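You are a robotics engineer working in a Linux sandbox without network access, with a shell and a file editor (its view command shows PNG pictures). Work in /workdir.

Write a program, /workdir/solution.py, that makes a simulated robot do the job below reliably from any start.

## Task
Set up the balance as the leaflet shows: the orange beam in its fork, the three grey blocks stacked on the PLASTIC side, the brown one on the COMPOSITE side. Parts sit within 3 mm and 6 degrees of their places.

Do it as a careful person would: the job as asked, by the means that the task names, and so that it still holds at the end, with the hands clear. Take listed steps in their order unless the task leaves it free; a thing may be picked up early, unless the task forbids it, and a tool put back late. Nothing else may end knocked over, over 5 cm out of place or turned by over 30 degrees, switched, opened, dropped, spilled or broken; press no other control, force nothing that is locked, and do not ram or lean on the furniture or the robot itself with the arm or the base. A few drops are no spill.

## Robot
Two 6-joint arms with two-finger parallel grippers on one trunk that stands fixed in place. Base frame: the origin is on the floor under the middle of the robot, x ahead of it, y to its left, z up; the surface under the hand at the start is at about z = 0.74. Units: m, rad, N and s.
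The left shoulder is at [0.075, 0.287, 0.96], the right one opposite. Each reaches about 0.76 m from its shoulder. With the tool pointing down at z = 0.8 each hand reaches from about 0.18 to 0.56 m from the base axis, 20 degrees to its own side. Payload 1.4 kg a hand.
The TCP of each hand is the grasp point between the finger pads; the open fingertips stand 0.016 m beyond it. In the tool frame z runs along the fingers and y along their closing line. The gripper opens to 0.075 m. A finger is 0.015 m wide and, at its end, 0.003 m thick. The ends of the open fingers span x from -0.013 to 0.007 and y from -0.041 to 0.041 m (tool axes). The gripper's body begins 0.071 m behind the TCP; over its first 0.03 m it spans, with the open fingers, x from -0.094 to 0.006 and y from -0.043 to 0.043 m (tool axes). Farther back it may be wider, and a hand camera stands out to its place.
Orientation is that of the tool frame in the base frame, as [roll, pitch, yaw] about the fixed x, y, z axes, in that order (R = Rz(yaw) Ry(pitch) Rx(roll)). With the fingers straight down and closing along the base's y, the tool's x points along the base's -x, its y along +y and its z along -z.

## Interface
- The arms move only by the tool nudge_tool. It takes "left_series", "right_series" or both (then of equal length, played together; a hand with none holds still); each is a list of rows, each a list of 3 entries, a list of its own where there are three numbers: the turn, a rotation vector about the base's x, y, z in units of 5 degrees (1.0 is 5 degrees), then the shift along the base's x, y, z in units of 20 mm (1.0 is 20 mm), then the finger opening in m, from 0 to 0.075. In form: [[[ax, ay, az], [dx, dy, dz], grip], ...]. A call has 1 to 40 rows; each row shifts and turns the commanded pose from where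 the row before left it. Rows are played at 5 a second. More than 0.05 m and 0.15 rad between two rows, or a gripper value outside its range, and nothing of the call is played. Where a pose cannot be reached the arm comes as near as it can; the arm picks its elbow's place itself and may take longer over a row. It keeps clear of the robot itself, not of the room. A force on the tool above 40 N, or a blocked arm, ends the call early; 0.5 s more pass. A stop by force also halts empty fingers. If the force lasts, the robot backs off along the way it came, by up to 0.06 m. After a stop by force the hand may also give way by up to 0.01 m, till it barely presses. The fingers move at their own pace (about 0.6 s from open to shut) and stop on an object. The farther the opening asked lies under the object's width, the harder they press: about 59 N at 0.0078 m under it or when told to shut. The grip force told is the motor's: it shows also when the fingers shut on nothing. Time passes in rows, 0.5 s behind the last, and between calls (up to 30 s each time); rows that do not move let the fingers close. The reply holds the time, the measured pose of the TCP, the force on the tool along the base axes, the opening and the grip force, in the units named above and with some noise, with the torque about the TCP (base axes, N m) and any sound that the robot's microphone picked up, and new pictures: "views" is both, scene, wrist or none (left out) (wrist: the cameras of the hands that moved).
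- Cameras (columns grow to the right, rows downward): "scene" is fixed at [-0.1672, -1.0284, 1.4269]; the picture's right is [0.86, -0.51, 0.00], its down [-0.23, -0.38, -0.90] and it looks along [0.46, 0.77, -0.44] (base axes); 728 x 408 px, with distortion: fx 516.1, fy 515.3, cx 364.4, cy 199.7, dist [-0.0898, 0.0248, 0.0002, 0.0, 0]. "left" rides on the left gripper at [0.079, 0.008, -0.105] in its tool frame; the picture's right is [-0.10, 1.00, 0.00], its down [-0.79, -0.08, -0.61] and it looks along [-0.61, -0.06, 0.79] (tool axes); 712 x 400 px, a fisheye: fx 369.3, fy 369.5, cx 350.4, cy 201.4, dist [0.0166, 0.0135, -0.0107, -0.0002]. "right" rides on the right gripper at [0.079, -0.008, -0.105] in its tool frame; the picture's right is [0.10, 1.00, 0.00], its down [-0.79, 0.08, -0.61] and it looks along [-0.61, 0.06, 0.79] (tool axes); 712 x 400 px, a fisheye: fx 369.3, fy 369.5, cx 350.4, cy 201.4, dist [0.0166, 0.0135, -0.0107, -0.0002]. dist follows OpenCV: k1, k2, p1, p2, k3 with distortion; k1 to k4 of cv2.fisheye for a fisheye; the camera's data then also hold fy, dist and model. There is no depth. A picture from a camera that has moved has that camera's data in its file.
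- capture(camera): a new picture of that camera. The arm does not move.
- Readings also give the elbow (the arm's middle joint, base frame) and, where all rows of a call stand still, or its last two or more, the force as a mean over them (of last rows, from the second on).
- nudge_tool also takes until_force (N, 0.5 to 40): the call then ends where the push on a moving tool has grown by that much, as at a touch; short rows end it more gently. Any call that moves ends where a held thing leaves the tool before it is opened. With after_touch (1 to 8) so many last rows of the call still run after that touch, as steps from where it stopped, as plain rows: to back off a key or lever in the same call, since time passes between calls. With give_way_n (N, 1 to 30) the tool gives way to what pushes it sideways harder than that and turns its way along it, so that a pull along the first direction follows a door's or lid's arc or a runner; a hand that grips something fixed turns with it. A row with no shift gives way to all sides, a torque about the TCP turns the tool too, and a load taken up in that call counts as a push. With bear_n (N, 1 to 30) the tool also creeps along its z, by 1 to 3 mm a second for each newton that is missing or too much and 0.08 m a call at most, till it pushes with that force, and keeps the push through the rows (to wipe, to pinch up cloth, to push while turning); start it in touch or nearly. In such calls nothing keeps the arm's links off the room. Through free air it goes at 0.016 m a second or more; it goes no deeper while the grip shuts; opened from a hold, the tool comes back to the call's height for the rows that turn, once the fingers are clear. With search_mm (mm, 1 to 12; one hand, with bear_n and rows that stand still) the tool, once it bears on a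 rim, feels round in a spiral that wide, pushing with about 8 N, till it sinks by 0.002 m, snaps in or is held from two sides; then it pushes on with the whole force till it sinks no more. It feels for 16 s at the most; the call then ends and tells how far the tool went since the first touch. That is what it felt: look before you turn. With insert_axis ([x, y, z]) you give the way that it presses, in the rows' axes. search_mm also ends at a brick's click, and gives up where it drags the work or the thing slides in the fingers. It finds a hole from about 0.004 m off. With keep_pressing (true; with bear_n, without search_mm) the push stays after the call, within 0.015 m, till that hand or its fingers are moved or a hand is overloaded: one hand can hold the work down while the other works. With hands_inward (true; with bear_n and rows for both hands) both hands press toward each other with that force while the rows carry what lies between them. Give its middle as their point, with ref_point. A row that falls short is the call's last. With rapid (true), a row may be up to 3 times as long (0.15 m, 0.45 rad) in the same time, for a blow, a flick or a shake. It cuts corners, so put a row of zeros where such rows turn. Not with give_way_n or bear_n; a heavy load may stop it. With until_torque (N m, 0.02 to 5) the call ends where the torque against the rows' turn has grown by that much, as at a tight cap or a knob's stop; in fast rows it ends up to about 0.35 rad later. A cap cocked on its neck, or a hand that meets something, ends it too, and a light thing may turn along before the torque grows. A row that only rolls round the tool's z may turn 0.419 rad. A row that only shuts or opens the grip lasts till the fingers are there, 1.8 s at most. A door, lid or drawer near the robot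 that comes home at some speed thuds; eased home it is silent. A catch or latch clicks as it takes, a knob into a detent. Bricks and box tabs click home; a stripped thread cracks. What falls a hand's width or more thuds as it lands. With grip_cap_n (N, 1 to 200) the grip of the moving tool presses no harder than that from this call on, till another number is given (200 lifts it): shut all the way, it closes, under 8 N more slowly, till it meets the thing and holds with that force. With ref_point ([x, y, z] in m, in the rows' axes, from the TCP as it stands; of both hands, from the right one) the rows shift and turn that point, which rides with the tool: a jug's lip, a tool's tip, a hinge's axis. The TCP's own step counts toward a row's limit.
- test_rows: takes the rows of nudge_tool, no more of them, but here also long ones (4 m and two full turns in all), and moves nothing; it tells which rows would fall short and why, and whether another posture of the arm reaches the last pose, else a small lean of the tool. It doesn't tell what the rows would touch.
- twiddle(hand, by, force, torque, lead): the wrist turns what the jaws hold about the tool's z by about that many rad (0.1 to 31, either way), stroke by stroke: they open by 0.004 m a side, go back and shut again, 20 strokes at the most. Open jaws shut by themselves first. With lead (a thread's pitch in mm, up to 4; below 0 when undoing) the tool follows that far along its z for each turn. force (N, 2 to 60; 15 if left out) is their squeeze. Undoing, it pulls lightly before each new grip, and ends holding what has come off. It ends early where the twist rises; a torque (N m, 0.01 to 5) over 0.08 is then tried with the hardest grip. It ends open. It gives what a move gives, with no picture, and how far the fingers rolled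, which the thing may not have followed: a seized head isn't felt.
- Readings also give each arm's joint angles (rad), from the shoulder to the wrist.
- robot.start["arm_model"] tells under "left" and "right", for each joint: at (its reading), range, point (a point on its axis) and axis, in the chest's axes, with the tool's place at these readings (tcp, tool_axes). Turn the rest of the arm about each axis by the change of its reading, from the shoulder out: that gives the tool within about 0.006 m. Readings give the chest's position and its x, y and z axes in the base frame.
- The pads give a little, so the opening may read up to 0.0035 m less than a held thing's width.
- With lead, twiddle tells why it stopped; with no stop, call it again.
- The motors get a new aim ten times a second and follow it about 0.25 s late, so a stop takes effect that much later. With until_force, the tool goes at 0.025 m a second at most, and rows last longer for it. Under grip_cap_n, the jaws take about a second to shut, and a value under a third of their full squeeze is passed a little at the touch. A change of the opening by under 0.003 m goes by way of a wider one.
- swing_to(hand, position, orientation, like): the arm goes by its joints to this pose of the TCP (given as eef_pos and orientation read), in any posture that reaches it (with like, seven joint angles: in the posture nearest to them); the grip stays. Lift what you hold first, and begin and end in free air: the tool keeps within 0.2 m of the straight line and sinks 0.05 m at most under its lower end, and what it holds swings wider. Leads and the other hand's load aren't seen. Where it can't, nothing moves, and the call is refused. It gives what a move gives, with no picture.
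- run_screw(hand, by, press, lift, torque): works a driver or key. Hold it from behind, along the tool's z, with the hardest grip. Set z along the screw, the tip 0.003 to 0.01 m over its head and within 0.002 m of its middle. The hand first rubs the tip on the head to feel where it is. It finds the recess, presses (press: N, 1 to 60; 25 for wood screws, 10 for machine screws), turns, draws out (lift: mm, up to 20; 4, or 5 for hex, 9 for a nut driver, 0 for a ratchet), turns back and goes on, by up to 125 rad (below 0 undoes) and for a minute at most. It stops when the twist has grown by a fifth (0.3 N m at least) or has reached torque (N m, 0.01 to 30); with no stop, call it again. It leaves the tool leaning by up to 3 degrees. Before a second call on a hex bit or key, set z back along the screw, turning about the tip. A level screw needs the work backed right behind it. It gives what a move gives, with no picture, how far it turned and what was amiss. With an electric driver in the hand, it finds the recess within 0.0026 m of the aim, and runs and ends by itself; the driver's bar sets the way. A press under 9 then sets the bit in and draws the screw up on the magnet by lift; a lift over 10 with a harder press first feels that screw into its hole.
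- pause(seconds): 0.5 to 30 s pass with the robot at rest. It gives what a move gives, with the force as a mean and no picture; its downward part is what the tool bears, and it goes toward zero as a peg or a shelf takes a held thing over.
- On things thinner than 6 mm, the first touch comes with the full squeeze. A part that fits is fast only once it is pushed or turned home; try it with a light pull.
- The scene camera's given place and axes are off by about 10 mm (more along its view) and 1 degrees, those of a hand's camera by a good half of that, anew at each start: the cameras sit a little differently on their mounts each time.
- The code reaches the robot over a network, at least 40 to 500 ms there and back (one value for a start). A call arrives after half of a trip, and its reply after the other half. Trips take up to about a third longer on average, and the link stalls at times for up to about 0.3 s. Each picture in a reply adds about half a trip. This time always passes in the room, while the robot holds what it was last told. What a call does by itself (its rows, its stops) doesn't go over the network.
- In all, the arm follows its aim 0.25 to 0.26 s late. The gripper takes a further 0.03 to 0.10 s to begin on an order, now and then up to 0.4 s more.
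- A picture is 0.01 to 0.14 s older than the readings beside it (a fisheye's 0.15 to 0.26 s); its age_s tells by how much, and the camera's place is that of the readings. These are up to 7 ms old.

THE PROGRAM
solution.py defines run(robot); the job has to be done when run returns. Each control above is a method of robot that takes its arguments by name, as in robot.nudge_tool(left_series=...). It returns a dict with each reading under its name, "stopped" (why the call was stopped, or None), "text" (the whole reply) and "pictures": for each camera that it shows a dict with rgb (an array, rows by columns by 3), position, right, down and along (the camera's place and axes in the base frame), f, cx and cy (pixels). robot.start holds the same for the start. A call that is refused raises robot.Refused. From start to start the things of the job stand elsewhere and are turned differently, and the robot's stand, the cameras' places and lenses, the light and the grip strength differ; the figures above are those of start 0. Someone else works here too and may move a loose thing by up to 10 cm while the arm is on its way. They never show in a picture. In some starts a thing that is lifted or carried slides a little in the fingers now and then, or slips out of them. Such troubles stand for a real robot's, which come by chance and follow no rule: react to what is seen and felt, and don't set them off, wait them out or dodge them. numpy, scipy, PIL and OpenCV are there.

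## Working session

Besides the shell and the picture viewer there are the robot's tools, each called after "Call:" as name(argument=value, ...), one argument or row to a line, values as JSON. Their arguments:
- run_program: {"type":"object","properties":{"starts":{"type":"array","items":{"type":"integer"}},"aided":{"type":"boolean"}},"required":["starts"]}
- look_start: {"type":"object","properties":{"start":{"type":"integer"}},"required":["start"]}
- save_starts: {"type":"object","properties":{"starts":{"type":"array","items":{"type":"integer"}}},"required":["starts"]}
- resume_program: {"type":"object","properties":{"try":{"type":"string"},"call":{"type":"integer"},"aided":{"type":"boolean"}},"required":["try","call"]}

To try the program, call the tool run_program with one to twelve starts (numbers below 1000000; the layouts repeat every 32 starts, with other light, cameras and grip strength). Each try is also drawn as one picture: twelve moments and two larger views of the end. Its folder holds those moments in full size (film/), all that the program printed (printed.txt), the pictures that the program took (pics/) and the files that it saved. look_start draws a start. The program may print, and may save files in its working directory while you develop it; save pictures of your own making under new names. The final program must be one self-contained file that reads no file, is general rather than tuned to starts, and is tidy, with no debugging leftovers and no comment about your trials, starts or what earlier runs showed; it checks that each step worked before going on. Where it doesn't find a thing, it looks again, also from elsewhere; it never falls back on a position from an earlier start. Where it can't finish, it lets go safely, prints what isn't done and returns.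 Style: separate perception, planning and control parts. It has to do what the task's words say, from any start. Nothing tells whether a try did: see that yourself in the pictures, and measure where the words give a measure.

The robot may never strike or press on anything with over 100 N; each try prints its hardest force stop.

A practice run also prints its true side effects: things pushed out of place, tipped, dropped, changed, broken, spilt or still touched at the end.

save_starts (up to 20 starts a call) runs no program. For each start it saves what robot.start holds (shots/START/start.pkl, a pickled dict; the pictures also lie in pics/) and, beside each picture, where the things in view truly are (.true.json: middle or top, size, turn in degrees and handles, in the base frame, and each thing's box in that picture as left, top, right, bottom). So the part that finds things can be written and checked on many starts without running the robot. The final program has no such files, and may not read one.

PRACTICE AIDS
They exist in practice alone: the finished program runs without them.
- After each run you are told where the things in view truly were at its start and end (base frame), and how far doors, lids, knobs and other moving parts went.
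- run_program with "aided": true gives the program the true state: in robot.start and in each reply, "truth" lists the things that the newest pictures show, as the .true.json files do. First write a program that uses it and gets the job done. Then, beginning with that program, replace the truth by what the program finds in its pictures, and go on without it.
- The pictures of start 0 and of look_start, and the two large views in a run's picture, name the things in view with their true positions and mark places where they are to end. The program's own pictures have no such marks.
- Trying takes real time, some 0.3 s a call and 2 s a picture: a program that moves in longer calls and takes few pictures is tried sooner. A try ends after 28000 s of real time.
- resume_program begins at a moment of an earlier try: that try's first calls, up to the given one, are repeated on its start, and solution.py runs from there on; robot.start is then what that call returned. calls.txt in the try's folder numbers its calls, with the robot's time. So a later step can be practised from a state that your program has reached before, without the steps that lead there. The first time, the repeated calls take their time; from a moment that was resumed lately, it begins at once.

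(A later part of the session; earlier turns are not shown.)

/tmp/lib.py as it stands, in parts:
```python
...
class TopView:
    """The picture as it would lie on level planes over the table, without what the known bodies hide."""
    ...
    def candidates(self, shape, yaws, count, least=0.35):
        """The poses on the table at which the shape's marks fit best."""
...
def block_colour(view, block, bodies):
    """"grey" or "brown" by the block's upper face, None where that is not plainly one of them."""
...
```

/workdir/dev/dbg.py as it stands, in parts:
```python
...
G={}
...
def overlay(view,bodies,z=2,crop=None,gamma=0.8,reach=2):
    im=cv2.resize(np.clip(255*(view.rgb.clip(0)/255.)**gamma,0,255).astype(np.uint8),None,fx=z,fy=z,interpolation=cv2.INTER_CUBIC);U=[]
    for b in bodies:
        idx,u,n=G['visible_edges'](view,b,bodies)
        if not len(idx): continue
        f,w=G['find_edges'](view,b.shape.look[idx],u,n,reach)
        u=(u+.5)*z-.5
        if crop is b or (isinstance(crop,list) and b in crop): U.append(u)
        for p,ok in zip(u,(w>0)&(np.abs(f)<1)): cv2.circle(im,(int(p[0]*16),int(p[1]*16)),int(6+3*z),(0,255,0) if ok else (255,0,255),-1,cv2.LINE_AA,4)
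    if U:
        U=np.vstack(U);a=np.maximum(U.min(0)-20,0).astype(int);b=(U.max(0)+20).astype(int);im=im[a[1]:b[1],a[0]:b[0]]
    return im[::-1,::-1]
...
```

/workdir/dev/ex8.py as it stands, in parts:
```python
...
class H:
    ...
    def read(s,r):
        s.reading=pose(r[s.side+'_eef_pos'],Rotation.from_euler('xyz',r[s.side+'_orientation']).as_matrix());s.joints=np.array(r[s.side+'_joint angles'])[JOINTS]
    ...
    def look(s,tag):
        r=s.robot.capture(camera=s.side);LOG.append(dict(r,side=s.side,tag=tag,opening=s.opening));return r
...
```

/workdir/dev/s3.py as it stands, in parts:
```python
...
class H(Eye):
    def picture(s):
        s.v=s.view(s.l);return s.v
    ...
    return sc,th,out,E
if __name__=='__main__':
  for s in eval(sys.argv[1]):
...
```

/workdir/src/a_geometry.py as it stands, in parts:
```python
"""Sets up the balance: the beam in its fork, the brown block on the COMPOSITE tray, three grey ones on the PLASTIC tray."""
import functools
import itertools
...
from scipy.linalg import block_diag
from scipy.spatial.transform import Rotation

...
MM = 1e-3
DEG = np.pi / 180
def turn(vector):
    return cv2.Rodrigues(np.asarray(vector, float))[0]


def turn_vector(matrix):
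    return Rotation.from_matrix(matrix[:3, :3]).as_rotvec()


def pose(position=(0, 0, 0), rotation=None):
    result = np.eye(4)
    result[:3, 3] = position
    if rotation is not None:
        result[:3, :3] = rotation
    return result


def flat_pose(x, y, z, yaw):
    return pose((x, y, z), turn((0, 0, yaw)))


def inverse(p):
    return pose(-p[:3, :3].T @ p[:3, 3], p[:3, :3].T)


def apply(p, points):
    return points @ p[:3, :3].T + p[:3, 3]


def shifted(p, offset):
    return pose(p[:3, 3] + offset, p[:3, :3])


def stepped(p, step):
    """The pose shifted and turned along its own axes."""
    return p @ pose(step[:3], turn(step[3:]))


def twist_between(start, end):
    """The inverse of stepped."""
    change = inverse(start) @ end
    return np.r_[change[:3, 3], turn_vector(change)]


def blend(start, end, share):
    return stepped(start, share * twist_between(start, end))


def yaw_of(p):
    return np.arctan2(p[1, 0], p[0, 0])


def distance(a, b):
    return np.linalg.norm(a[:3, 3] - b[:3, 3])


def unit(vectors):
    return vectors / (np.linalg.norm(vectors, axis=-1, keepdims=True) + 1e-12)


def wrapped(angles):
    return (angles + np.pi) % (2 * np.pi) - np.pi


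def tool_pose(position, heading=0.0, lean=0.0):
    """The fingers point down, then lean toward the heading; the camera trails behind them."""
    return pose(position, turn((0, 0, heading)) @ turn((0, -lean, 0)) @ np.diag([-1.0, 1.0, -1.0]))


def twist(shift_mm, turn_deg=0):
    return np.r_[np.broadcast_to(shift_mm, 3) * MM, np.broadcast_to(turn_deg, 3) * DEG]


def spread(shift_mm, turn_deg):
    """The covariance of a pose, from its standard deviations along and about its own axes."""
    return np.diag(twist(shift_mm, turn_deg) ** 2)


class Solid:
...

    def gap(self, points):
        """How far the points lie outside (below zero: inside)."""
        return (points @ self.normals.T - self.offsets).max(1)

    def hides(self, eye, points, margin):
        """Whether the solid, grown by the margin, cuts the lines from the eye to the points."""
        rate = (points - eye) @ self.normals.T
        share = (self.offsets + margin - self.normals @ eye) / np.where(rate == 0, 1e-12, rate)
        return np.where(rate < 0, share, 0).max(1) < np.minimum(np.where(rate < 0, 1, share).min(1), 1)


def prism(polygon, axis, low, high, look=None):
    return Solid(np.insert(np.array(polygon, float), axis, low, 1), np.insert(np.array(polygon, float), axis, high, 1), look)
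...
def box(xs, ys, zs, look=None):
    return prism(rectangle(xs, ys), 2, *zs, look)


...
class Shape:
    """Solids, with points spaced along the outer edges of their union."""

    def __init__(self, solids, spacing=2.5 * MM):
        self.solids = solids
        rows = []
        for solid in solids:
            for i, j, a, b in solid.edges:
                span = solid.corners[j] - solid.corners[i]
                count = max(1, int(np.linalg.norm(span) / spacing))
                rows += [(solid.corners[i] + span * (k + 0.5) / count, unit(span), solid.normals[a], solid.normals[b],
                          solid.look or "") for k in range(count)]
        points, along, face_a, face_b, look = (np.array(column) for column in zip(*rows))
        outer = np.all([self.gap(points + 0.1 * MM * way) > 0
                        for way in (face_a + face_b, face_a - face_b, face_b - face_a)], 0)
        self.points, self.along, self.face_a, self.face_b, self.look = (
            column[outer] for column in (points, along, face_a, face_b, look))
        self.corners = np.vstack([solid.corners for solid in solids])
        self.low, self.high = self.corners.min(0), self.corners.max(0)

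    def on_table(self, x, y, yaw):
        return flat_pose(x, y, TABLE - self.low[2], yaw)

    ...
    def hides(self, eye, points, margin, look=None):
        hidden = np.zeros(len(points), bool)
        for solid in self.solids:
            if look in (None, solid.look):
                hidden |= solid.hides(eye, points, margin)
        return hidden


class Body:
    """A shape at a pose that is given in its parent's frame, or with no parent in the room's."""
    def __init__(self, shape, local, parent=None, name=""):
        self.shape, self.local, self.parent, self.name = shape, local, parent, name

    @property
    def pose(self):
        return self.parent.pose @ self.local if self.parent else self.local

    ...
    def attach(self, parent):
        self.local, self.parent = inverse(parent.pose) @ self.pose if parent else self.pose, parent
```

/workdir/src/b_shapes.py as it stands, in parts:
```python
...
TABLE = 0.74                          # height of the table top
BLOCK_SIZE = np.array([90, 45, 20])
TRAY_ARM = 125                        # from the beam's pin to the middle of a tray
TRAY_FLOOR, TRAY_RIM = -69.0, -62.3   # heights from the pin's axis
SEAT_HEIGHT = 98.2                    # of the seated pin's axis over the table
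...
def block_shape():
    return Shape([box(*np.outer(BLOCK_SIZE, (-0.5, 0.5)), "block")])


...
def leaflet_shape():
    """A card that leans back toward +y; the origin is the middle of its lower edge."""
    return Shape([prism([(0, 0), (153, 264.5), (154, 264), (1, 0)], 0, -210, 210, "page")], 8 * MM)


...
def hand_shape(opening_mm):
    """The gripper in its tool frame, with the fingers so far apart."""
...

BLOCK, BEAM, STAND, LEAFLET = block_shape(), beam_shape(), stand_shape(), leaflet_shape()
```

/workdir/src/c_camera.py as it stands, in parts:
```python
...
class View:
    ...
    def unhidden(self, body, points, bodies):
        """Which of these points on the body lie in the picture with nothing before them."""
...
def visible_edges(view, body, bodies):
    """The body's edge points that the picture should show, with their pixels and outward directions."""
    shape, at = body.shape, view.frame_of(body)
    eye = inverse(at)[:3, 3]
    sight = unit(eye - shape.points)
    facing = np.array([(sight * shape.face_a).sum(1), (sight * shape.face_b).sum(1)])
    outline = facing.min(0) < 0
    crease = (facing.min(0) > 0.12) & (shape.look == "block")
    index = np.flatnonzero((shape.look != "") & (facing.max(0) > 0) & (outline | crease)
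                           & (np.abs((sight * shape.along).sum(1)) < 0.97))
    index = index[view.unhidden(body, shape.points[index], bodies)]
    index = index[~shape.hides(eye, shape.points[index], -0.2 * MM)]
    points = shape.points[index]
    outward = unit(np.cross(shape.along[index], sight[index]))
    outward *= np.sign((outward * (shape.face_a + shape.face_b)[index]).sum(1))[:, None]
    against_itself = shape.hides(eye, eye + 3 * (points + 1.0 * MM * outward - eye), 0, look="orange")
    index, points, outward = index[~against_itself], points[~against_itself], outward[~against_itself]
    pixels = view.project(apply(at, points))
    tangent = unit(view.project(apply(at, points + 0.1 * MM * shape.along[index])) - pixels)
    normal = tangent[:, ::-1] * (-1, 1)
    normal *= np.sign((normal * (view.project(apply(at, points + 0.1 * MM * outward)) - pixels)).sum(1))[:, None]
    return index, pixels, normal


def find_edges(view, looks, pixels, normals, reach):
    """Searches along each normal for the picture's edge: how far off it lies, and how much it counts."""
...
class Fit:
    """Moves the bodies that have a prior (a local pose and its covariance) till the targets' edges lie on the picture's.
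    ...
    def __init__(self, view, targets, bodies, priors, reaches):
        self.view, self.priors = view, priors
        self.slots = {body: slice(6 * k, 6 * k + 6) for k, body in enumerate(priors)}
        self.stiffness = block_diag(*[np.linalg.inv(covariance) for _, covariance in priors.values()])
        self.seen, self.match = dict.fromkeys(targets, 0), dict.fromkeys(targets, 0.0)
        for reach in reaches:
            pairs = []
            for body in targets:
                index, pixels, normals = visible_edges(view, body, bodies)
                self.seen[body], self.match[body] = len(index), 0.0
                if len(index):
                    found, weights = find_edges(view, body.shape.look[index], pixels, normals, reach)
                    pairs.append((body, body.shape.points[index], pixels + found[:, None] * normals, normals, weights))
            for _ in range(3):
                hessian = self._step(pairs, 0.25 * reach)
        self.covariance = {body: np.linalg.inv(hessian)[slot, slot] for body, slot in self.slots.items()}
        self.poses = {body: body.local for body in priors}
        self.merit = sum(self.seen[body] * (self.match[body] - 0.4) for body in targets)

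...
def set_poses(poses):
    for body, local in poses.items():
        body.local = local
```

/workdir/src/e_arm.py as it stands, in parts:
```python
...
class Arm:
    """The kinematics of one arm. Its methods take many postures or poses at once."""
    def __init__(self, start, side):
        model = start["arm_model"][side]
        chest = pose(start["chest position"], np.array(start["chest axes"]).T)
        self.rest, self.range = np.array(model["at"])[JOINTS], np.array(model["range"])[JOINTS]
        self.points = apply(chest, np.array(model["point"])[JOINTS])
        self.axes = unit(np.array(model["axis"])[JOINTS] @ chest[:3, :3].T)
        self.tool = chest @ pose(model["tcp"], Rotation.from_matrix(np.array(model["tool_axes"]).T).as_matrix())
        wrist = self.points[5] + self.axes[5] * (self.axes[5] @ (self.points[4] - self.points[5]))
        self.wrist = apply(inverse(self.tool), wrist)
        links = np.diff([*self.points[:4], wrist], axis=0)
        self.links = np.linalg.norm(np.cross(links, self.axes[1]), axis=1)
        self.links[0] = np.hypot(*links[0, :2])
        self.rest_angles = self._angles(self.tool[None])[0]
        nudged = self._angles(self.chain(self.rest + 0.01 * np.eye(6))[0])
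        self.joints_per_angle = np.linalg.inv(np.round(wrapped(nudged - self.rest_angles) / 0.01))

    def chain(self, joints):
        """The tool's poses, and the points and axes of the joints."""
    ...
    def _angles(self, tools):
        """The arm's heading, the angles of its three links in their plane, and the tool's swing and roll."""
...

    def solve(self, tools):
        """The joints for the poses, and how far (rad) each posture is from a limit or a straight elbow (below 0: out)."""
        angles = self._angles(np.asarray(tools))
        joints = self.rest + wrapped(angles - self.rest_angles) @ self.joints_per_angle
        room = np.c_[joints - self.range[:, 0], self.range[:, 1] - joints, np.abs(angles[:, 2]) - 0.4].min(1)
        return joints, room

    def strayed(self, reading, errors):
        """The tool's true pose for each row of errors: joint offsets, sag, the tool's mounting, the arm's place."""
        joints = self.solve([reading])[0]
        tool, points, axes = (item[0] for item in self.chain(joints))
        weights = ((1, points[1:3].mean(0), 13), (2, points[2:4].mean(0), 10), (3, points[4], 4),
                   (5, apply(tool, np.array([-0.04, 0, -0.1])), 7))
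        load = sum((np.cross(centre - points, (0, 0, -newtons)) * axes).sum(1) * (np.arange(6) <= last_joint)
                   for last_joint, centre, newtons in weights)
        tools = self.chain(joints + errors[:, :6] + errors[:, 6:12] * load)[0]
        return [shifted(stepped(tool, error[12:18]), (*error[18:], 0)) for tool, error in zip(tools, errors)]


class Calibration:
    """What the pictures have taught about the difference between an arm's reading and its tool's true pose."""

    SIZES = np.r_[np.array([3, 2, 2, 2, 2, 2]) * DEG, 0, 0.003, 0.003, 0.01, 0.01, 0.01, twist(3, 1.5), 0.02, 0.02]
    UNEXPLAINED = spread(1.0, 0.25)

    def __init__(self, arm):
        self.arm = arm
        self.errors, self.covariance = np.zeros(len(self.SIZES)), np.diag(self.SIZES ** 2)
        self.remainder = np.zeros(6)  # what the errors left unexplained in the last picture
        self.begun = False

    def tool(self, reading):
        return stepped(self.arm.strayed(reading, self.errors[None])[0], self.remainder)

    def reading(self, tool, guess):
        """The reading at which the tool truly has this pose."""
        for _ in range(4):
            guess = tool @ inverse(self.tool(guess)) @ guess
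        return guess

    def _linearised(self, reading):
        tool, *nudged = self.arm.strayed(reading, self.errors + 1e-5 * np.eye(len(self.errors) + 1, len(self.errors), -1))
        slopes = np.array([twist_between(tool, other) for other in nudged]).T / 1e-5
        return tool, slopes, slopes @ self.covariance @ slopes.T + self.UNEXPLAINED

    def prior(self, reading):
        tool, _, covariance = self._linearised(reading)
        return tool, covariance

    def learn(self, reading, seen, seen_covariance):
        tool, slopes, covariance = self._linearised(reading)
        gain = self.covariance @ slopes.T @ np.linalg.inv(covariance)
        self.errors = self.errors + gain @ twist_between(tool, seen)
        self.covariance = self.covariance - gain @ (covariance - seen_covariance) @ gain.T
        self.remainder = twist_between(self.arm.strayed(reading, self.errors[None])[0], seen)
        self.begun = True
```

```bash
cd /workdir && python - <<'E'
s=open('src/a_geometry.py').read()
s=s.replace('''    """Solids, with points spaced along the outer edges of their union."""

    def __init__(self, solids, spacing=2.5 * MM):
        self.solids = solids
''','''    """Solids, with points spaced along the outer edges of their union; the edges are rounded by so many mm."""

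    def __init__(self, solids, rounding=0.0, spacing=2.5):
        self.solids, self.rounding = solids, rounding * MM
''').replace("np.linalg.norm(span) / spacing)","np.linalg.norm(span) / MM / spacing)")
s=s.replace('''        self.low, self.high = self.corners.min(0), self.corners.max(0)
''','''        self.low, self.high = self.corners.min(0), self.corners.max(0)
        self.probes = np.vstack([self.corners, self.points[::3]])
''')
s=s.replace('''    def gap(self, points):
        return np.min([solid.gap(points) for solid in self.solids], 0)
''','''    def gap(self, points):
        return np.min([solid.gap(points) for solid in self.solids], 0)

    def clearance(self, other, poses, enough=0.03):
        """The least gap to another shape over its poses in this shape's frame, counted up to `enough`."""
        least = enough
        for fixed, moved, frames in ((self, other, poses), (other, self, np.linalg.inv(poses))):
            points = apply(frames, moved.probes).reshape(-1, 3)
            near = ((points > fixed.low - enough) & (points < fixed.high + enough)).all(1)
            least = fixed.gap(points[near]).min(initial=least)
        return least
''')
s=s.replace('''def apply(p, points):
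    return points @ p[:3, :3].T + p[:3, 3]
''','''def apply(p, points):
    """The points (rows) moved by one pose, or by each of many."""
    return points @ np.swapaxes(p[..., :3, :3], -1, -2) + p[..., None, :3, 3]
''')
s=s.replace('''def flat_pose(''','''def raised(p, height):
    return shifted(p, (0, 0, height))


def flat_pose(''')
s=s.replace('''self.shape, self.local, self.parent, self.name = shape, local, parent, name
''','''self.shape, self.local, self.parent, self.name = shape, local, parent, name
        self.lost = False  # a picture has shown that it is no longer there
''')
open('src/a_geometry.py','w').write(s)

s=open('src/b_shapes.py').read()
s=s.replace('"block")])','"block")], rounding=1.3)').replace('"page")], 8 * MM)','"page")], spacing=8)')
s=s.replace('''BLOCK, BEAM, STAND, LEAFLET =''','''FINGERTIP = np.array([5.5, 0, 16]) * MM  # the corner that is lowest when the tool leans
WRIST = Shape([box((-86, -2), (-42, 42), (-280, -90)), box((-2, 72), (-20, 20), (-135, -100)),
               box((72, 118), (-30, 30), (-140, -90))], spacing=5)  # with the camera and its bracket
BLOCK, BEAM, STAND, LEAFLET =''')
open('src/b_shapes.py','w').write(s)

s=open('src/c_camera.py').read()
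s=s.replace('''    """The body's edge points that the picture should show, with their pixels and outward directions."""''','''    """The body's edge points that the picture should show, with their looks, pixels and outward directions."""''')
s=s.replace('''    outward *= np.sign((outward * (shape.face_a + shape.face_b)[index]).sum(1))[:, None]
    against_itself = shape.hides(eye, eye + 3 * (points + 1.0 * MM * outward - eye), 0, look="orange")
''','''    diagonal = (shape.face_a + shape.face_b)[index]
    outward *= np.sign((outward * diagonal).sum(1))[:, None]
    against_itself = shape.hides(eye, eye + 3 * (points + 1.0 * MM * outward - eye), 0, look="orange")
    points = points + shape.rounding * (np.where(outline[index, None], outward, unit(diagonal)) - diagonal)
''').replace("return index, pixels, normal\n","return points, shape.look[index], pixels, normal\n")
s=s.replace('''                index, pixels, normals = visible_edges(view, body, bodies)
                self.seen[body], self.match[body] = len(index), 0.0
                if len(index):
                    found, weights = find_edges(view, body.shape.look[index], pixels, normals, reach)
                    pairs.append((body, body.shape.points[index], pixels + found[:, None] * normals, normals, weights))''','''                points, looks, pixels, normals = visible_edges(view, body, bodies)
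                self.seen[body], self.match[body] = len(points), 0.0
                if len(points):
                    found, weights = find_edges(view, looks, pixels, normals, reach)
                    pairs.append((body, points, pixels + found[:, None] * normals, normals, weights))''')
open('src/c_camera.py','w').write(s)

s=open('dev/dbg.py').read()
s=s.replace("idx,u,n=G['visible_edges']","idx,lk,u,n=G['visible_edges']").replace("b.shape.look[idx]","lk")
open('dev/dbg.py','w').write(s)

s=open('src/e_arm.py').read()
s=s.replace("self.wrist = apply(inverse(self.tool), wrist)","self.wrist = apply(inverse(self.tool), wrist)[0]")
s=s.replace("self.joints_per_angle = np.linalg.inv(np.round(wrapped(nudged - self.rest_angles) / 0.01))","self.angles_per_joint = np.round(wrapped(nudged - self.rest_angles) / 0.01)")
a=s.index('    def solve(');b=s.index('class Calibration')
s=s[:a]+'''    def solve(self, tools):
        """The joints for the poses; where one is too far away, the arm is stretched toward it."""
        return self.rest + wrapped(self._angles(np.asarray(tools)) - self.rest_angles) @ np.linalg.inv(self.angles_per_joint)

    def room(self, joints):
        """How far (rad) each posture is from a joint's limit or a straight elbow; below zero it is out of reach."""
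        bend = -(self.rest_angles + (joints - self.rest) @ self.angles_per_joint)[:, 2]
        return np.c_[joints - self.range[:, 0], self.range[:, 1] - joints, bend - 0.35].min(1)

    def load(self, joints):
        """The torque (N m) that the arm's own weight puts on each joint."""
        tools, points, axes = self.chain(joints)
        weights = ((1, points[:, 1:3].mean(1), 13), (2, points[:, 2:4].mean(1), 10), (3, points[:, 4], 4),
                   (5, apply(tools, np.array([-0.04, 0, -0.1]))[:, 0], 7))
        return sum((np.cross(centres[:, None] - points, (0, 0, -newtons)) * axes).sum(2) * (np.arange(6) <= last_joint)
                   for last_joint, centres, newtons in weights)


'''+s[b:]
a=s.index('class Calibration')
s=s[:a]+'''class Calibration:
    """What the pictures have taught about the difference between an arm's reading and its tool's true pose."""

    # The likely sizes of the errors: joint offsets, the joints' give under load, the tool's mounting, the arm's place.
    SIZES = np.r_[np.array([3, 2, 2, 2, 2, 2]) * DEG, 0, 0.003, 0.003, 0.01, 0.01, 0.01, twist(3, 1.5), 0.02, 0.02]
    UNEXPLAINED = spread(1.5, 0.35)

    def __init__(self, arm):
        self.arm = arm
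        self.errors, self.covariance = np.zeros(len(self.SIZES)), np.diag(self.SIZES ** 2)
        self.remainder = np.zeros(6)  # what the errors left unexplained in the last picture
        self.begun = False

    def _strayed(self, reading, errors):
        joints = self.arm.solve([reading])
        tools = self.arm.chain(joints + errors[:, :6] + errors[:, 6:12] * self.arm.load(joints))[0]
        return [shifted(stepped(tool, error[12:18]), (*error[18:], 0)) for tool, error in zip(tools, errors)]

    def tool(self, reading):
        return stepped(self._strayed(reading, self.errors[None])[0], self.remainder)

    def joints(self, tools):
        """The joint readings at which the tool truly has these poses."""
        mounting = stepped(stepped(np.eye(4), self.errors[12:18]), self.remainder)
        joints = self.arm.solve(pose((*-self.errors[18:], 0)) @ np.asarray(tools) @ inverse(mounting))
        return joints - self.errors[:6] - self.errors[6:12] * self.arm.load(joints)

    def readings(self, tools):
        return self.arm.chain(self.joints(tools))[0]

    def room(self, tools):
        return self.arm.room(self.joints(tools))

    def _linearised(self, reading):
        tool, *nudged = self._strayed(reading, self.errors + 1e-5 * np.eye(len(self.errors) + 1, len(self.errors), -1))
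        slopes = np.array([twist_between(tool, other) for other in nudged]).T / 1e-5
        return tool, slopes, slopes @ self.covariance @ slopes.T + self.UNEXPLAINED

    def prior(self, reading):
        tool, _, covariance = self._linearised(reading)
        return tool, covariance

    def learn(self, reading, seen, seen_covariance):
        """Takes in the tool's pose as a fit that began with the prior has found it."""
        tool, slopes, covariance = self._linearised(reading)
        gain = self.covariance @ slopes.T @ np.linalg.inv(covariance)
        self.errors = self.errors + gain @ twist_between(tool, seen)
        self.covariance = self.covariance - gain @ (covariance - seen_covariance) @ gain.T
        self.remainder = twist_between(self._strayed(reading, self.errors[None])[0], seen)
        self.begun = True
'''
open('src/e_arm.py','w').write(s)
E
cat > src/f_scene.py <<'E'


# ======================================================================================================================
# Perception: the state of the job, kept up to date from picture to picture
# ======================================================================================================================

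SHAPES = {"stand": STAND, "leaflet": LEAFLET, "beam": BEAM, "brown": BLOCK, "grey": BLOCK}
WANTED = {"stand": 1, "leaflet": 1, "beam": 1, "brown": 1, "grey": 3}
WIDE, NARROW = (16, 10, 6, 4, 3, 2), (3, 2, 2)  # how far (px) edges are sought in the rounds of a fit
SURE, FAIR = 0.78, 0.58                         # shares of matched edge points


def seat(tilt=0.0):
    """The beam's place in the stand's frame; a tilt (degrees) above zero lowers the COMPOSITE tray."""
    return stepped(np.eye(4), twist((0, 0, SEAT_HEIGHT), (0, tilt, 0)))


def tray_place(end, level=0):
    """A block's place in the beam's frame, on the tray at this end (1 or -1) with so many blocks under it."""
    return flat_pose(end * TRAY_ARM * MM, 0, (TRAY_FLOOR + BLOCK_SIZE[2] * (level + 0.5)) * MM, np.pi / 2)


def prior_of(thing):
    """Where the thing should be, given what bears it, and how far off it may well be."""
    if thing.parent is None:
        return thing.shape.on_table(*thing.local[:2, 3], yaw_of(thing.local)), spread((8, 8, 0.1), (0.05, 0.05, 6))
    if thing.parent.shape is STAND:
        return seat(), spread((0.7, 2.5, 0.5), (0.5, 4, 1.9))
    if thing.parent.shape is BEAM:
        return thing.local, spread(3, 3)
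    return thing.local, spread(5, 6)


def share_shown(view, thing, bodies):
    """The share of the thing that the picture should show, 0 if it is too far away to tell much."""
    if distance(view.camera.pose, thing.pose) > (0.6 if thing.shape is BLOCK else 0.85):
        return 0.0
    return view.unhidden(thing, thing.shape.points[::5], bodies).mean()


def best_fit(view, target, bodies, priors, starts):
    """Fits the target from each of these local poses, which stands in for its prior's mean, and keeps the best."""
    before, fits = {body: body.local for body in priors}, []
    for start in starts:
        set_poses({**before, target: start})
        fits.append(Fit(view, [target], bodies, {**priors, target: (start, priors[target][1])}, WIDE))
    best = max(fits, key=lambda fit: fit.merit)
    set_poses(best.poses)
    return best


class Scene:
    """The things found so far. Each one's parent is what bears it: the stand, the beam, a hand, or None for the table."""

    def __init__(self):
        self.things = []
        self.footprint = np.zeros((0, 2))  # corners of all that was found on the table, which mark safe ground

    @property
    def present(self):
        return [thing for thing in self.things if not thing.lost]

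    def named(self, name):
        return [thing for thing in self.present if thing.name == name]

    def one(self, name):
        return next(iter(self.named(name)), None)

    def borne_by(self, parent):
        return [thing for thing in self.present if thing.parent is parent]

    def missing(self):
        return [name for name, count in WANTED.items() if len(self.named(name)) < count]

    def observe(self, hand):
        """Takes a picture with this hand's camera; returns the things that it confirms."""
        view = hand.picture()
        if not hand.calibration.begun and not self._find_stand(view, hand):
            return []
        seen = self._track(view, hand)
        stand = self.one("stand")
        if stand not in seen and share_shown(view, stand, self.present + [hand.tool]) > 0.6 and self._find_stand(view, hand):
            seen = self._track(view, hand)
        return seen + self._discover(view, hand)

    def _add(self, thing):
        """Takes in a thing that was found on the table, in place of a lost one of its kind."""
        lost = [other for other in self.things if other.lost and other.name == thing.name]
        if lost:
            self.things.remove(min(lost, key=lambda other: distance(other.pose, thing.pose)))
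        self.things.append(thing)
        self.footprint = np.vstack([self.footprint, apply(thing.pose, thing.shape.corners)[:, :2]])

    def _find_stand(self, view, hand):
        """Searches for the stand, by which the hands' true poses are told."""
        for place in TopView(view, [hand.tool]).candidates(STAND, np.arange(0, 180, 10) * DEG, 1, 0.15):
            found, known, unfitted = Body(STAND, place, name="stand"), self.one("stand"), hand.tool.local
            priors = {hand.tool: hand.calibration.prior(hand.reading), found: (place, spread((30, 30, 0.1), (0.05, 0.05, 10)))}
            starts = [stepped(place, twist((x, 0, 0), (0, 0, yaw))) for x in (0, -25, 25) for yaw in (0, 180)]
            fit = best_fit(view, found, [found, hand.tool], priors, starts)
            if fit.match[found] < 0.85 or fit.seen[found] < 350:
                hand.tool.local = unfitted
                return False
            if known is None:
                self._add(found)
            elif hand.calibration.begun and distance(known.pose, found.pose) > 0.02:
                known.local = found.local
            else:
                hand.tool.local = known.pose @ inverse(found.pose) @ hand.tool.local
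            return True
        return False

    def _track(self, view, hand):
        """Refits the things in view and the hand's pose, and marks the loose things that are plainly gone."""
        bodies = self.present + [hand.tool]
        before = {body: body.local for body in bodies}
        priors = {thing: prior_of(thing) for thing in self.present if thing.shape not in (STAND, LEAFLET)}
        priors[hand.tool] = hand.calibration.prior(hand.reading)
        targets = [thing for thing in self.present if thing.shape is not LEAFLET and share_shown(view, thing, bodies) > 0.15]

        def fit_together(reaches):
            free = {body: prior for body, prior in priors.items() if body in targets or body is hand.tool}
            return Fit(view, targets, bodies, free, reaches)

        matches = fit_together(WIDE).match
        for thing in sorted(targets, key=lambda thing: len(thing.lineage)):
            if matches[thing] < SURE and thing in priors:
                mean, covariance = priors[thing]
                steps = [way * row for row in np.sqrt(covariance) if row.max() > 2 * MM for way in (1, -1)]
                starts = [thing.local] + [stepped(mean, step) for step in steps]
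                matches[thing] = best_fit(view, thing, bodies, {thing: priors[thing]}, starts).match[thing]
            if matches[thing] < FAIR:
                thing.local = before[thing]
                targets.remove(thing)
                thing.lost = thing in priors and thing.parent is None and share_shown(view, thing, bodies) > 0.6
        if all(hand.tool in thing.lineage for thing in targets):
            hand.tool.local = before[hand.tool]
            return targets
        covariance = fit_together(NARROW).covariance[hand.tool]
        hand.calibration.learn(hand.reading, hand.tool.local, covariance)
        return targets

    def _discover(self, view, hand):
        """Searches the table for the things that are missing."""
        found = []
        for shape, yaws, count in ((LEAFLET, np.arange(-110, -69, 4), 6), (BEAM, np.arange(0, 180, 6), 2),
                                   (BLOCK, np.arange(0, 180, 6), 10)):
            names = [name for name in self.missing() if SHAPES[name] is shape]
            if not names:
                continue
            for place in TopView(view, self.present + [hand.tool]).candidates(shape, yaws * DEG, count):
                thing = Body(shape, place)
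                bodies = self.present + [hand.tool, thing]
                fit = Fit(view, [thing], bodies, {thing: prior_of(thing)}, WIDE[1:])
                thing.name = block_colour(view, thing, bodies) if shape is BLOCK else names[0]
                if (fit.match[thing] > SURE and share_shown(view, thing, bodies) > 0.55 and thing.name in self.missing()
                        and all(other.shape.clearance(shape, inverse(other.pose) @ thing.pose) > -3 * MM
                                for other in self.present)):
                    self._add(thing)
                    found.append(thing)
        return found
E
cat > src/g_plan.py <<'E'


# ======================================================================================================================
# Planning: grasps, places to set things down, and ways between them
# ======================================================================================================================

# tool: the tool's pose in the thing's frame; back: the way out in that frame; opening: of the fingers on the way in.
Grasp = collections.namedtuple("Grasp", "tool back opening")
Pick = collections.namedtuple("Pick", "hand thing grasp turned")  # turned: the thing's frame for the grasp, in its own


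def grasp_from_above(x, z, lean, opening):
    """Closes along the thing's y, with the fingertips at this x and z (mm)."""
    leaning = tool_pose((0, 0, 0), 0, lean * DEG)
    tool = shifted(leaning, np.array([x, 0, z]) * MM - leaning[:3, :3] @ FINGERTIP)
    return Grasp(tool, np.array([-15, 0, 42]) * MM, opening * MM)


def grasp_from_beside(end, slant):
    """Closes on the top and the underside of the beam's crossbar, with the camera toward the pin."""
    level = np.array([(-end, 0, 0), (0, 0, end), (0, 1, 0)], float).T
    tool = pose(np.array([end * 40, -4, -0.5]) * MM, turn((0, 0, slant * DEG)) @ level)
    return Grasp(tool, -55 * MM * tool[:3, 2], 44 * MM)


# In the order of preference. Only a block that is held near one end, by leaning fingers, gets past the beam's leg.
GRASPS = {
    BLOCK: [grasp_from_above(x, -1.5, lean, opening) for opening in (70, 57)
            for x, lean in ((-28, 35), (-8, 5), (-5, 20), (-28, 15), (0, 35))],
    BEAM: [grasp_from_above(-58, -9, lean, 44) for lean in (15, 30, 0)]
    + [grasp_from_beside(end, slant) for slant in (0, 15, -15) for end in (-1, 1)]
    + [grasp_from_above(x, -9, lean, 44) for x, lean in ((-70, 35), (-35, 30), (35, 20))],
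}
SKEWS = {BLOCK: (0, 14, -14), BEAM: (0,)}  # degrees; a block turns into line as the fingers close
LIFT = {BLOCK: 0.025, BEAM: 0.045}         # how far a thing goes straight up from its place
HALF_TURN = np.diag([-1.0, -1.0, 1.0, 1.0])


def line(start, end, step=0.01):
    count = int(max(distance(start, end) / step, np.linalg.norm(turn_vector(inverse(start) @ end)) / (4 * step))) + 2
    return np.array([blend(start, end, share) for share in np.linspace(0, 1, count)])


def arc(hand, start, end, level, step=0.012):
    """Poses from start to end: round the shoulder with the load kept level, or else straight by the joints."""
    centre = np.r_[hand.arm.points[0, :2], 0]

    def polar(tool):
        x, y, z = tool[:3, 3] - centre
        bearing, heading = np.arctan2(y, x), np.arctan2(-tool[1, 0], -tool[0, 0])
        return np.r_[np.hypot(x, y), bearing, z, wrapped(heading - bearing), turn_vector(inverse(tool_pose((0, 0, 0), heading)) @ tool)]

    def cartesian(radius, bearing, z, heading, *tilt):
        return stepped(tool_pose(centre + (radius * np.cos(bearing), radius * np.sin(bearing), z), bearing + heading), (0, 0, 0, *tilt))

    joints = hand.arm.solve([start, end])
    count = int(max(distance(start, end), np.abs(joints[1] - joints[0]).max() / 4) / step) + 2
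    if level:
        return np.array([cartesian(*row) for row in np.linspace(polar(start), polar(end), count)])
    return hand.arm.chain(np.linspace(*joints, count))[0]


class Planner:
    WORK_ROOM, WAY_ROOM = 0.1, 0.02      # rad that the joints keep in hand
    WORK_GAP, WAY_GAP = 2.5 * MM, 0.016  # what the hand and its load keep clear by
    HIGH = 0.97                          # above this nothing stands round the table

    def __init__(self, scene, hands):
        self.scene, self.hands = scene, hands

    def _free_ground(self):
        """The corners of the area over which the hands may work low: where the things stand, and toward the robot."""
        footprint = self.scene.footprint
        if self.scene.one("beam") is None and self.scene.one("leaflet") is None:
            return np.array([0.16, -0.7]), np.array([0.6, 0.7])
        right = footprint[:, 1].min() - (0.025 if self.scene.one("leaflet") else 0.07)
        return np.array([0.16, right]), footprint.max(0) + (0.03, 0.1)

    def gap(self, shape, poses, skip=None, table=True):
        """The least gap between the shape at these poses and the room, leaving out one thing and what that bears."""
        points, (low, high) = apply(poses, shape.corners).reshape(-1, 3), self._free_ground()
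        inside = np.maximum(np.c_[points[:, :2] - low, high - points[:, :2]].min(1), points[:, 2] - self.HIGH)
        gaps = [inside.min(), points[:, 2].min() - TABLE if table else 1.0]
        return min(gaps + [thing.shape.clearance(shape, inverse(thing.pose) @ poses)
                           for thing in self.scene.present if skip not in thing.lineage])

    def hand_gap(self, hand, tools, opening, skip=None):
        """The least gap of the hand at these poses; it also keeps out of the other hand's parking place."""
        fingers = hand_shape(round(opening / MM))
        apart = (hand.sign * apply(tools, np.vstack([fingers.corners, WRIST.corners]))[..., 1]).min() + 0.26
        return min(apart, self.gap(fingers, tools, skip), self.gap(WRIST, tools, skip))

    @staticmethod
    def _work_tools(thing, grasp, places):
        """For each place, the tool's poses: at the grasp, backed out of it, and with the thing lifted."""
        tools = np.stack([places @ grasp.tool, places @ shifted(grasp.tool, grasp.back), places @ grasp.tool], -3)
        tools[..., 2, 2, 3] += LIFT[thing.shape]
        return tools

    def _room(self, hand, thing, grasp, places):
        tools = self._work_tools(thing, grasp, np.asarray(places))
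        return hand.calibration.room(tools.reshape(-1, 4, 4)).reshape(-1, 3).min(1)

    def can_work(self, hand, thing, grasp, place, opening):
        """Whether the hand can take the thing from this place, or leave it there, with its fingers opened so far."""
        if self._room(hand, thing, grasp, [place])[0] < self.WORK_ROOM:
            return False
        at, back, lifted = self._work_tools(thing, grasp, place)
        return self.hand_gap(hand, np.vstack([line(at, back), line(at, lifted)]), opening, thing) > self.WORK_GAP

    def final_place(self, hand, thing, grasp, goal):
        """The goal, either way round, as the hand can reach it with this grasp; else None."""
        opening = release_opening(thing, grasp.tool)
        return next((place for place in (goal, goal @ HALF_TURN)
                     if self.can_work(hand, thing, grasp, raised(place, 3 * MM), opening)), None)

    def _spots(self, thing):
        """Poses of the thing on free parts of the table."""
        hull = ConvexHull(self.scene.footprint)
        grid = itertools.product(*np.linspace(hull.min_bound, hull.max_bound, 36).T[:, ::1], np.arange(0, 360, 15) * DEG)
        spots = np.array([thing.shape.on_table(*spot) for spot in grid])
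        corners = apply(spots, thing.shape.corners[np.isclose(thing.shape.corners[:, 2], thing.shape.low[2])])[..., :2]
        return spots[(corners @ hull.equations[:, :2].T + hull.equations[:, 2]).max((1, 2)) < 0.01]

    def waiting_place(self, hand, thing, grasp, goal):
        """A place on the table where this grasp can leave the thing and from where some hand can take it to the goal."""
        spots = self._spots(thing)
        rooms = self._room(hand, thing, grasp, spots)
        spots, rooms = spots[rooms > self.WORK_ROOM], rooms[rooms > self.WORK_ROOM]
        finals = [(other, last) for other in self.hands for last in GRASPS[thing.shape]
                  if goal is not None and self.final_place(other, thing, last, goal) is not None]
        detours = np.linalg.norm(spots[:, :2, 3] - thing.pose[:2, 3], axis=1)
        options = [] if finals else [(min(room, 0.3) - detour, spot, None) for room, detour, spot in zip(rooms, detours, spots)]
        for (other, last), turned in itertools.product(finals[:4] if len(spots) else [], (np.eye(4), HALF_TURN)):
            both = np.minimum(rooms, self._room(other, thing, last, spots @ turned))
            options += [(min(both[k], 0.3) - 0.5 * detours[k], spots[k], (other, thing, last, spots[k] @ turned, last.opening))
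                        for k in np.flatnonzero(both > self.WORK_ROOM + 0.05)]
        for _, spot, onward in sorted(options, key=lambda option: -option[0])[:4000]:
            if (self.gap(thing.shape, spot[None], thing, table=False) > 0.018
                    and self.can_work(hand, thing, grasp, spot, grasp.opening) and (onward is None or self.can_work(*onward))):
                return spot
        return None

    def picks(self, thing):
        """The ways to take the thing from where it is, best first."""
        for skew, grasp in itertools.product(SKEWS[thing.shape], GRASPS[thing.shape]):
            pivot = pose(grasp.tool[:3, 3])
            ways = [(hand, half @ pivot @ flat_pose(0, 0, 0, skew * DEG) @ inverse(pivot))
                    for hand in self.hands if hand.calibration.begun for half in (np.eye(4), HALF_TURN)]
            for hand, turned in sorted(ways, key=lambda way: -self._room(way[0], thing, grasp, [thing.pose @ way[1]])[0]):
                if self.can_work(hand, thing, grasp, thing.pose @ turned, grasp.opening):
                    yield Pick(hand, thing, grasp, turned)

    def choose_pick(self, things, goal):
        """A way to take one of the things straight to the goal, or else to a place from where it can go on."""
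        picks = [pick for thing in things for pick in self.picks(thing)]
        direct = (pick for pick in picks if goal is not None and self.final_place(*pick[:3], goal) is not None)
        relayed = (pick for pick in picks if self.waiting_place(*pick[:3], goal) is not None)
        return next(itertools.chain(direct, relayed), None)

    def _way_gap(self, hand, tools, opening):
        load = next(iter(self.scene.borne_by(hand.tool)), None)
        gap = self.hand_gap(hand, tools, opening, load)
        return min(gap, self.gap(load.shape, tools @ load.local, load)) if load else gap

    def _above(self, hand, tool, height, inward):
        """The pose brought up to the height and toward the shoulder, by at least so far and as far as its reach needs."""
        way = unit((hand.arm.points[0] - tool[:3, 3]) * (1, 1, 0))
        lifted = raised(tool, max(0.0, height - tool[2, 3]))
        poses = [shifted(lifted, way * (inward + more)) for more in (0, 0.03, 0.06, 0.1, 0.15)]
        return next((p for p, room in zip(poses, hand.calibration.room(poses)) if room > 0.06), tool)

    def route(self, hand, goal, opening):
        """The poses of a low, free way from the tool to the goal; else None."""
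        start = hand.tool.pose
        ends = np.array([start, goal])
        gap = min(self.WAY_GAP, self._way_gap(hand, ends, opening) - 1 * MM)
        room = min(self.WAY_ROOM, hand.calibration.room(ends).min() - 0.01)
        for rise, inward, level in sorted(itertools.product((0, 0.025, 0.05, 0.08, 0.12, 0.17, 0.22), (0, 0.05, 0.1, 0.17), (True, False)),
                                          key=lambda way: way[0] + 0.7 * way[1] + 0.08 * (not way[2])):
            height = min(start[2, 3], goal[2, 3]) + rise
            first, last = (self._above(hand, end, height, inward) for end in ends)
            tools = np.vstack([line(start, first), arc(hand, first, last, level), line(last, goal)])
            if hand.calibration.room(tools).min() > room and self._way_gap(hand, tools, opening) > gap:
                return tools
        return None


def held_width(thing, tool):
    """How thick the thing is between the fingers of a tool at this pose in its frame."""
    if thing.shape is BLOCK:
        return BLOCK_SIZE[np.abs(tool[:3, 1]).argmax()] * MM
    return (21 if abs(tool[2, 1]) > 0.7 else 9.4) * MM


def release_opening(thing, tool):
    return held_width(thing, tool) + (10 if thing.shape is BLOCK else 20) * MM
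E
sed -i 's/^import functools/import collections\nimport functools/; s/^from scipy.spatial.transform/from scipy.spatial import ConvexHull\nfrom scipy.spatial.transform/' src/a_geometry.py
cat > dev/p1.py <<'E'
from dbg import *
import json
globals().update(load('g'))
class FH:
    def __init__(s,st,side,rng=None):
        s.side=side;s.sign=1 if side=='left' else -1;s.arm=Arm(st,side);s.calibration=Calibration(s.arm);s.calibration.begun=True
        if rng is not None: s.calibration.errors=rng.normal(size=20)*Calibration.SIZES*np.r_[.4,.4,.4,1,1,.6,[.4]*6,[.5]*6,.4,.4]
        s.park=tool_pose((0.29,s.sign*0.39,1.0));s.tool=Body(hand_shape(75),s.park)
def layout(s,rng=None,move=0):
    T={}
    for c in ['scene','left','right']:
        for t in json.load(open(f'/workdir/shots/{s}/pics/000_{c}.true.json'))['things']: T[(t['name'],tuple(t['centre']))]=t
    T=list(T.values());sc=Scene();S=[t for t in T if 'stand' in t['name']]
    S=S[0]['centre'] if S else (0.627,-0.01)
    sc._add(Body(STAND,STAND.on_table(*S[:2],-np.pi/2),name='stand'))
    Lf=[t['centre'] for t in T if 'leaf' in t['name']];Lf=Lf[0] if Lf else (S[0]+0.1,S[1]-0.385)
    sc._add(Body(LEAFLET,LEAFLET.on_table(Lf[0]-0.0945,Lf[1],-np.pi/2),name='leaflet'))
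    for t in T:
        n={'orange beam':'beam','plastic block':'grey','composite block':'brown'}.get(t['name'])
        if n: sc._add(Body(SHAPES[n],SHAPES[n].on_table(*t['centre'][:2],(t['yaw']+(90 if n!='beam' else 0))*DEG),name=n))
    st=pickle.load(open(f'/workdir/shots/{s}/start.pkl','rb'))
    return sc,[FH(st,k,rng) for k in('left','right')]
def sim(s,rng=None):
    sc,H=layout(s,rng);P=Planner(sc,H);out=[];t0=time.time()
    for name,par,loc in (('beam','stand',seat()),('brown','beam',tray_place(1)),*[('grey','beam',tray_place(-1,k)) for k in range(3)]):
        par=sc.one(par);goal=par.pose@loc;txt=''
        for hop in range(3):
            pk=P.choose_pick([t for t in sc.named(name) if t.parent is None],goal)
            if pk is None: txt+='NOPICK';break
            h,t,g,tu=pk;gi=[x is g for x in GRASPS[t.shape]].index(True);t.local=t.local@tu
            def go(T,op):
                r=P.route(h,T,op);h.tool.local=T
                return '!' if r is None else ''
            txt+=f'{h.side[0]}{gi}'+('s' if abs(tu[0,1])>.01 else '')+go(t.pose@shifted(g.tool,g.back),g.opening)
            h.tool.local=t.pose@g.tool;t.attach(h.tool);h.tool.local=raised(h.tool.local,LIFT[t.shape])
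            pl=P.final_place(h,t,g,goal);fin=pl is not None
            if not fin: pl=P.waiting_place(h,t,g,goal)
            if pl is None: txt+='NOPLACE';break
            txt+=go(raised(pl@g.tool,LIFT[t.shape]),held_width(t,g.tool))
            h.tool.local=pl@g.tool;t.attach(None);h.tool.local=pl@shifted(g.tool,g.back);txt+=go(h.park,g.opening)
            if fin: t.local=goal;t.attach(par);break
            txt+='>'
        else: txt+='LOOP'
        out.append(txt)
        if 'NO' in txt:
            if name=='beam': t=sc.one('beam');t.local=goal;t.parent=None;t.attach(par)
        if name=='brown': sc.one('beam').local=seat(4.4)
    print(s,sc.one('stand').pose[:2,3],' '.join(out),round(time.time()-t0),flush=True)
if __name__=='__main__':
    for s in eval(sys.argv[1]): sim(s,np.random.default_rng(s+int(sys.argv[2])) if len(sys.argv)>2 else None)
E
export OMP_NUM_THREADS=1 OPENBLAS_NUM_THREADS=1; (timeout 550 python dev/p1.py "range(0,32,2)" > /tmp/o1 2>&1 & timeout 550 python dev/p1.py "range(1,32,2)" > /tmp/o2 2>&1; wait; cat /tmp/o1 /tmp/o2)
```

```text
Traceback (most recent call last):
  File "/workdir/dev/p1.py", line 50, in <module>
    for s in eval(sys.argv[1]): sim(s,np.random.default_rng(s+int(sys.argv[2])) if len(sys.argv)>2 else None)
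                                ~~~^^^^^^^^^^^^^^^^^^^^^^^^^^^^^^^^^^^^^^^^^^^^^^^^^^^^^^^^^^^^^^^^^^^^^^^^^^
  File "/workdir/dev/p1.py", line 28, in sim
    pk=P.choose_pick([t for t in sc.named(name) if t.parent is None],goal)
  File "/tmp/lib.py", line 981, in choose_pick
    return next(itertools.chain(direct, relayed), None)
  File "/tmp/lib.py", line 980, in <genexpr>
    relayed = (pick for pick in picks if self.waiting_place(*pick[:3], goal) is not None)
                                         ~~~~~~~~~~~~~~~~~~^^^^^^^^^^^^^^^^^
  File "/tmp/lib.py", line 950, in waiting_place
    rooms = self._room(hand, thing, grasp, spots)
  File "/tmp/lib.py", line 924, in _room
    return hand.calibration.room(tools.reshape(-1, 4, 4)).reshape(-1, 3).min(1)
           ~~~~~~~~~~~~~~~~~~~~~^^^^^^^^^^^^^^^^^^^^^^^^^
  File "/tmp/lib.py", line 643, in room
    return self.arm.room(self.joints(tools))
                         ~~~~~~~~~~~^^^^^^^
  File "/tmp/lib.py", line 637, in joints
    return joints - self.errors[:6] - self.errors[6:12] * self.arm.load(joints)
                                                          ~~~~~~~~~~~~~^^^^^^^^
  File "/tmp/lib.py", line 607, in load
    (5, apply(tools, np.array([-0.04, 0, -0.1]))[:, 0], 7))
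        ~~~~~^^^^^^^^^^^^^^^^^^^^^^^^^^^^^^^^^^^
  File "/tmp/lib.py", line 50, in apply
    return points @ np.swapaxes(p[..., :3, :3], -1, -2) + p[..., None, :3, 3]
           ~~~~~~~~~~~~~~~~~~~~~~~~~~~~~~~~~~~~~~~~~~~~~^~~~~~~~~~~~~~~~~~~~~
numpy._core._exceptions._ArrayMemoryError: Unable to allocate 73.4 GiB for an array with shape (57288, 57288, 3) and data type float64
Traceback (most recent call last):
  File "/workdir/dev/p1.py", line 50, in <module>
    for s in eval(sys.argv[1]): sim(s,np.random.default_rng(s+int(sys.argv[2])) if len(sys.argv)>2 else None)
                                ~~~^^^^^^^^^^^^^^^^^^^^^^^^^^^^^^^^^^^^^^^^^^^^^^^^^^^^^^^^^^^^^^^^^^^^^^^^^^
  File "/workdir/dev/p1.py", line 28, in sim
    pk=P.choose_pick([t for t in sc.named(name) if t.parent is None],goal)
  File "/tmp/lib.py", line 981, in choose_pick
    return next(itertools.chain(direct, relayed), None)
  File "/tmp/lib.py", line 980, in <genexpr>
    relayed = (pick for pick in picks if self.waiting_place(*pick[:3], goal) is not None)
                                         ~~~~~~~~~~~~~~~~~~^^^^^^^^^^^^^^^^^
  File "/tmp/lib.py", line 950, in waiting_place
    rooms = self._room(hand, thing, grasp, spots)
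  File "/tmp/lib.py", line 924, in _room
    return hand.calibration.room(tools.reshape(-1, 4, 4)).reshape(-1, 3).min(1)
           ~~~~~~~~~~~~~~~~~~~~~^^^^^^^^^^^^^^^^^^^^^^^^^
  File "/tmp/lib.py", line 643, in room
    return self.arm.room(self.joints(tools))
                         ~~~~~~~~~~~^^^^^^^
  File "/tmp/lib.py", line 637, in joints
    return joints - self.errors[:6] - self.errors[6:12] * self.arm.load(joints)
                                                          ~~~~~~~~~~~~~^^^^^^^^
  File "/tmp/lib.py", line 607, in load
    (5, apply(tools, np.array([-0.04, 0, -0.1]))[:, 0], 7))
        ~~~~~^^^^^^^^^^^^^^^^^^^^^^^^^^^^^^^^^^^
  File "/tmp/lib.py", line 50, in apply
    return points @ np.swapaxes(p[..., :3, :3], -1, -2) + p[..., None, :3, 3]
           ~~~~~~~~~~~~~~~~~~~~~~~~~~~~~~~~~~~~~~~~~~~~~^~~~~~~~~~~~~~~~~~~~~
numpy._core._exceptions._ArrayMemoryError: Unable to allocate 59.4 GiB for an array with shape (51570, 51570, 3) and data type float64
```

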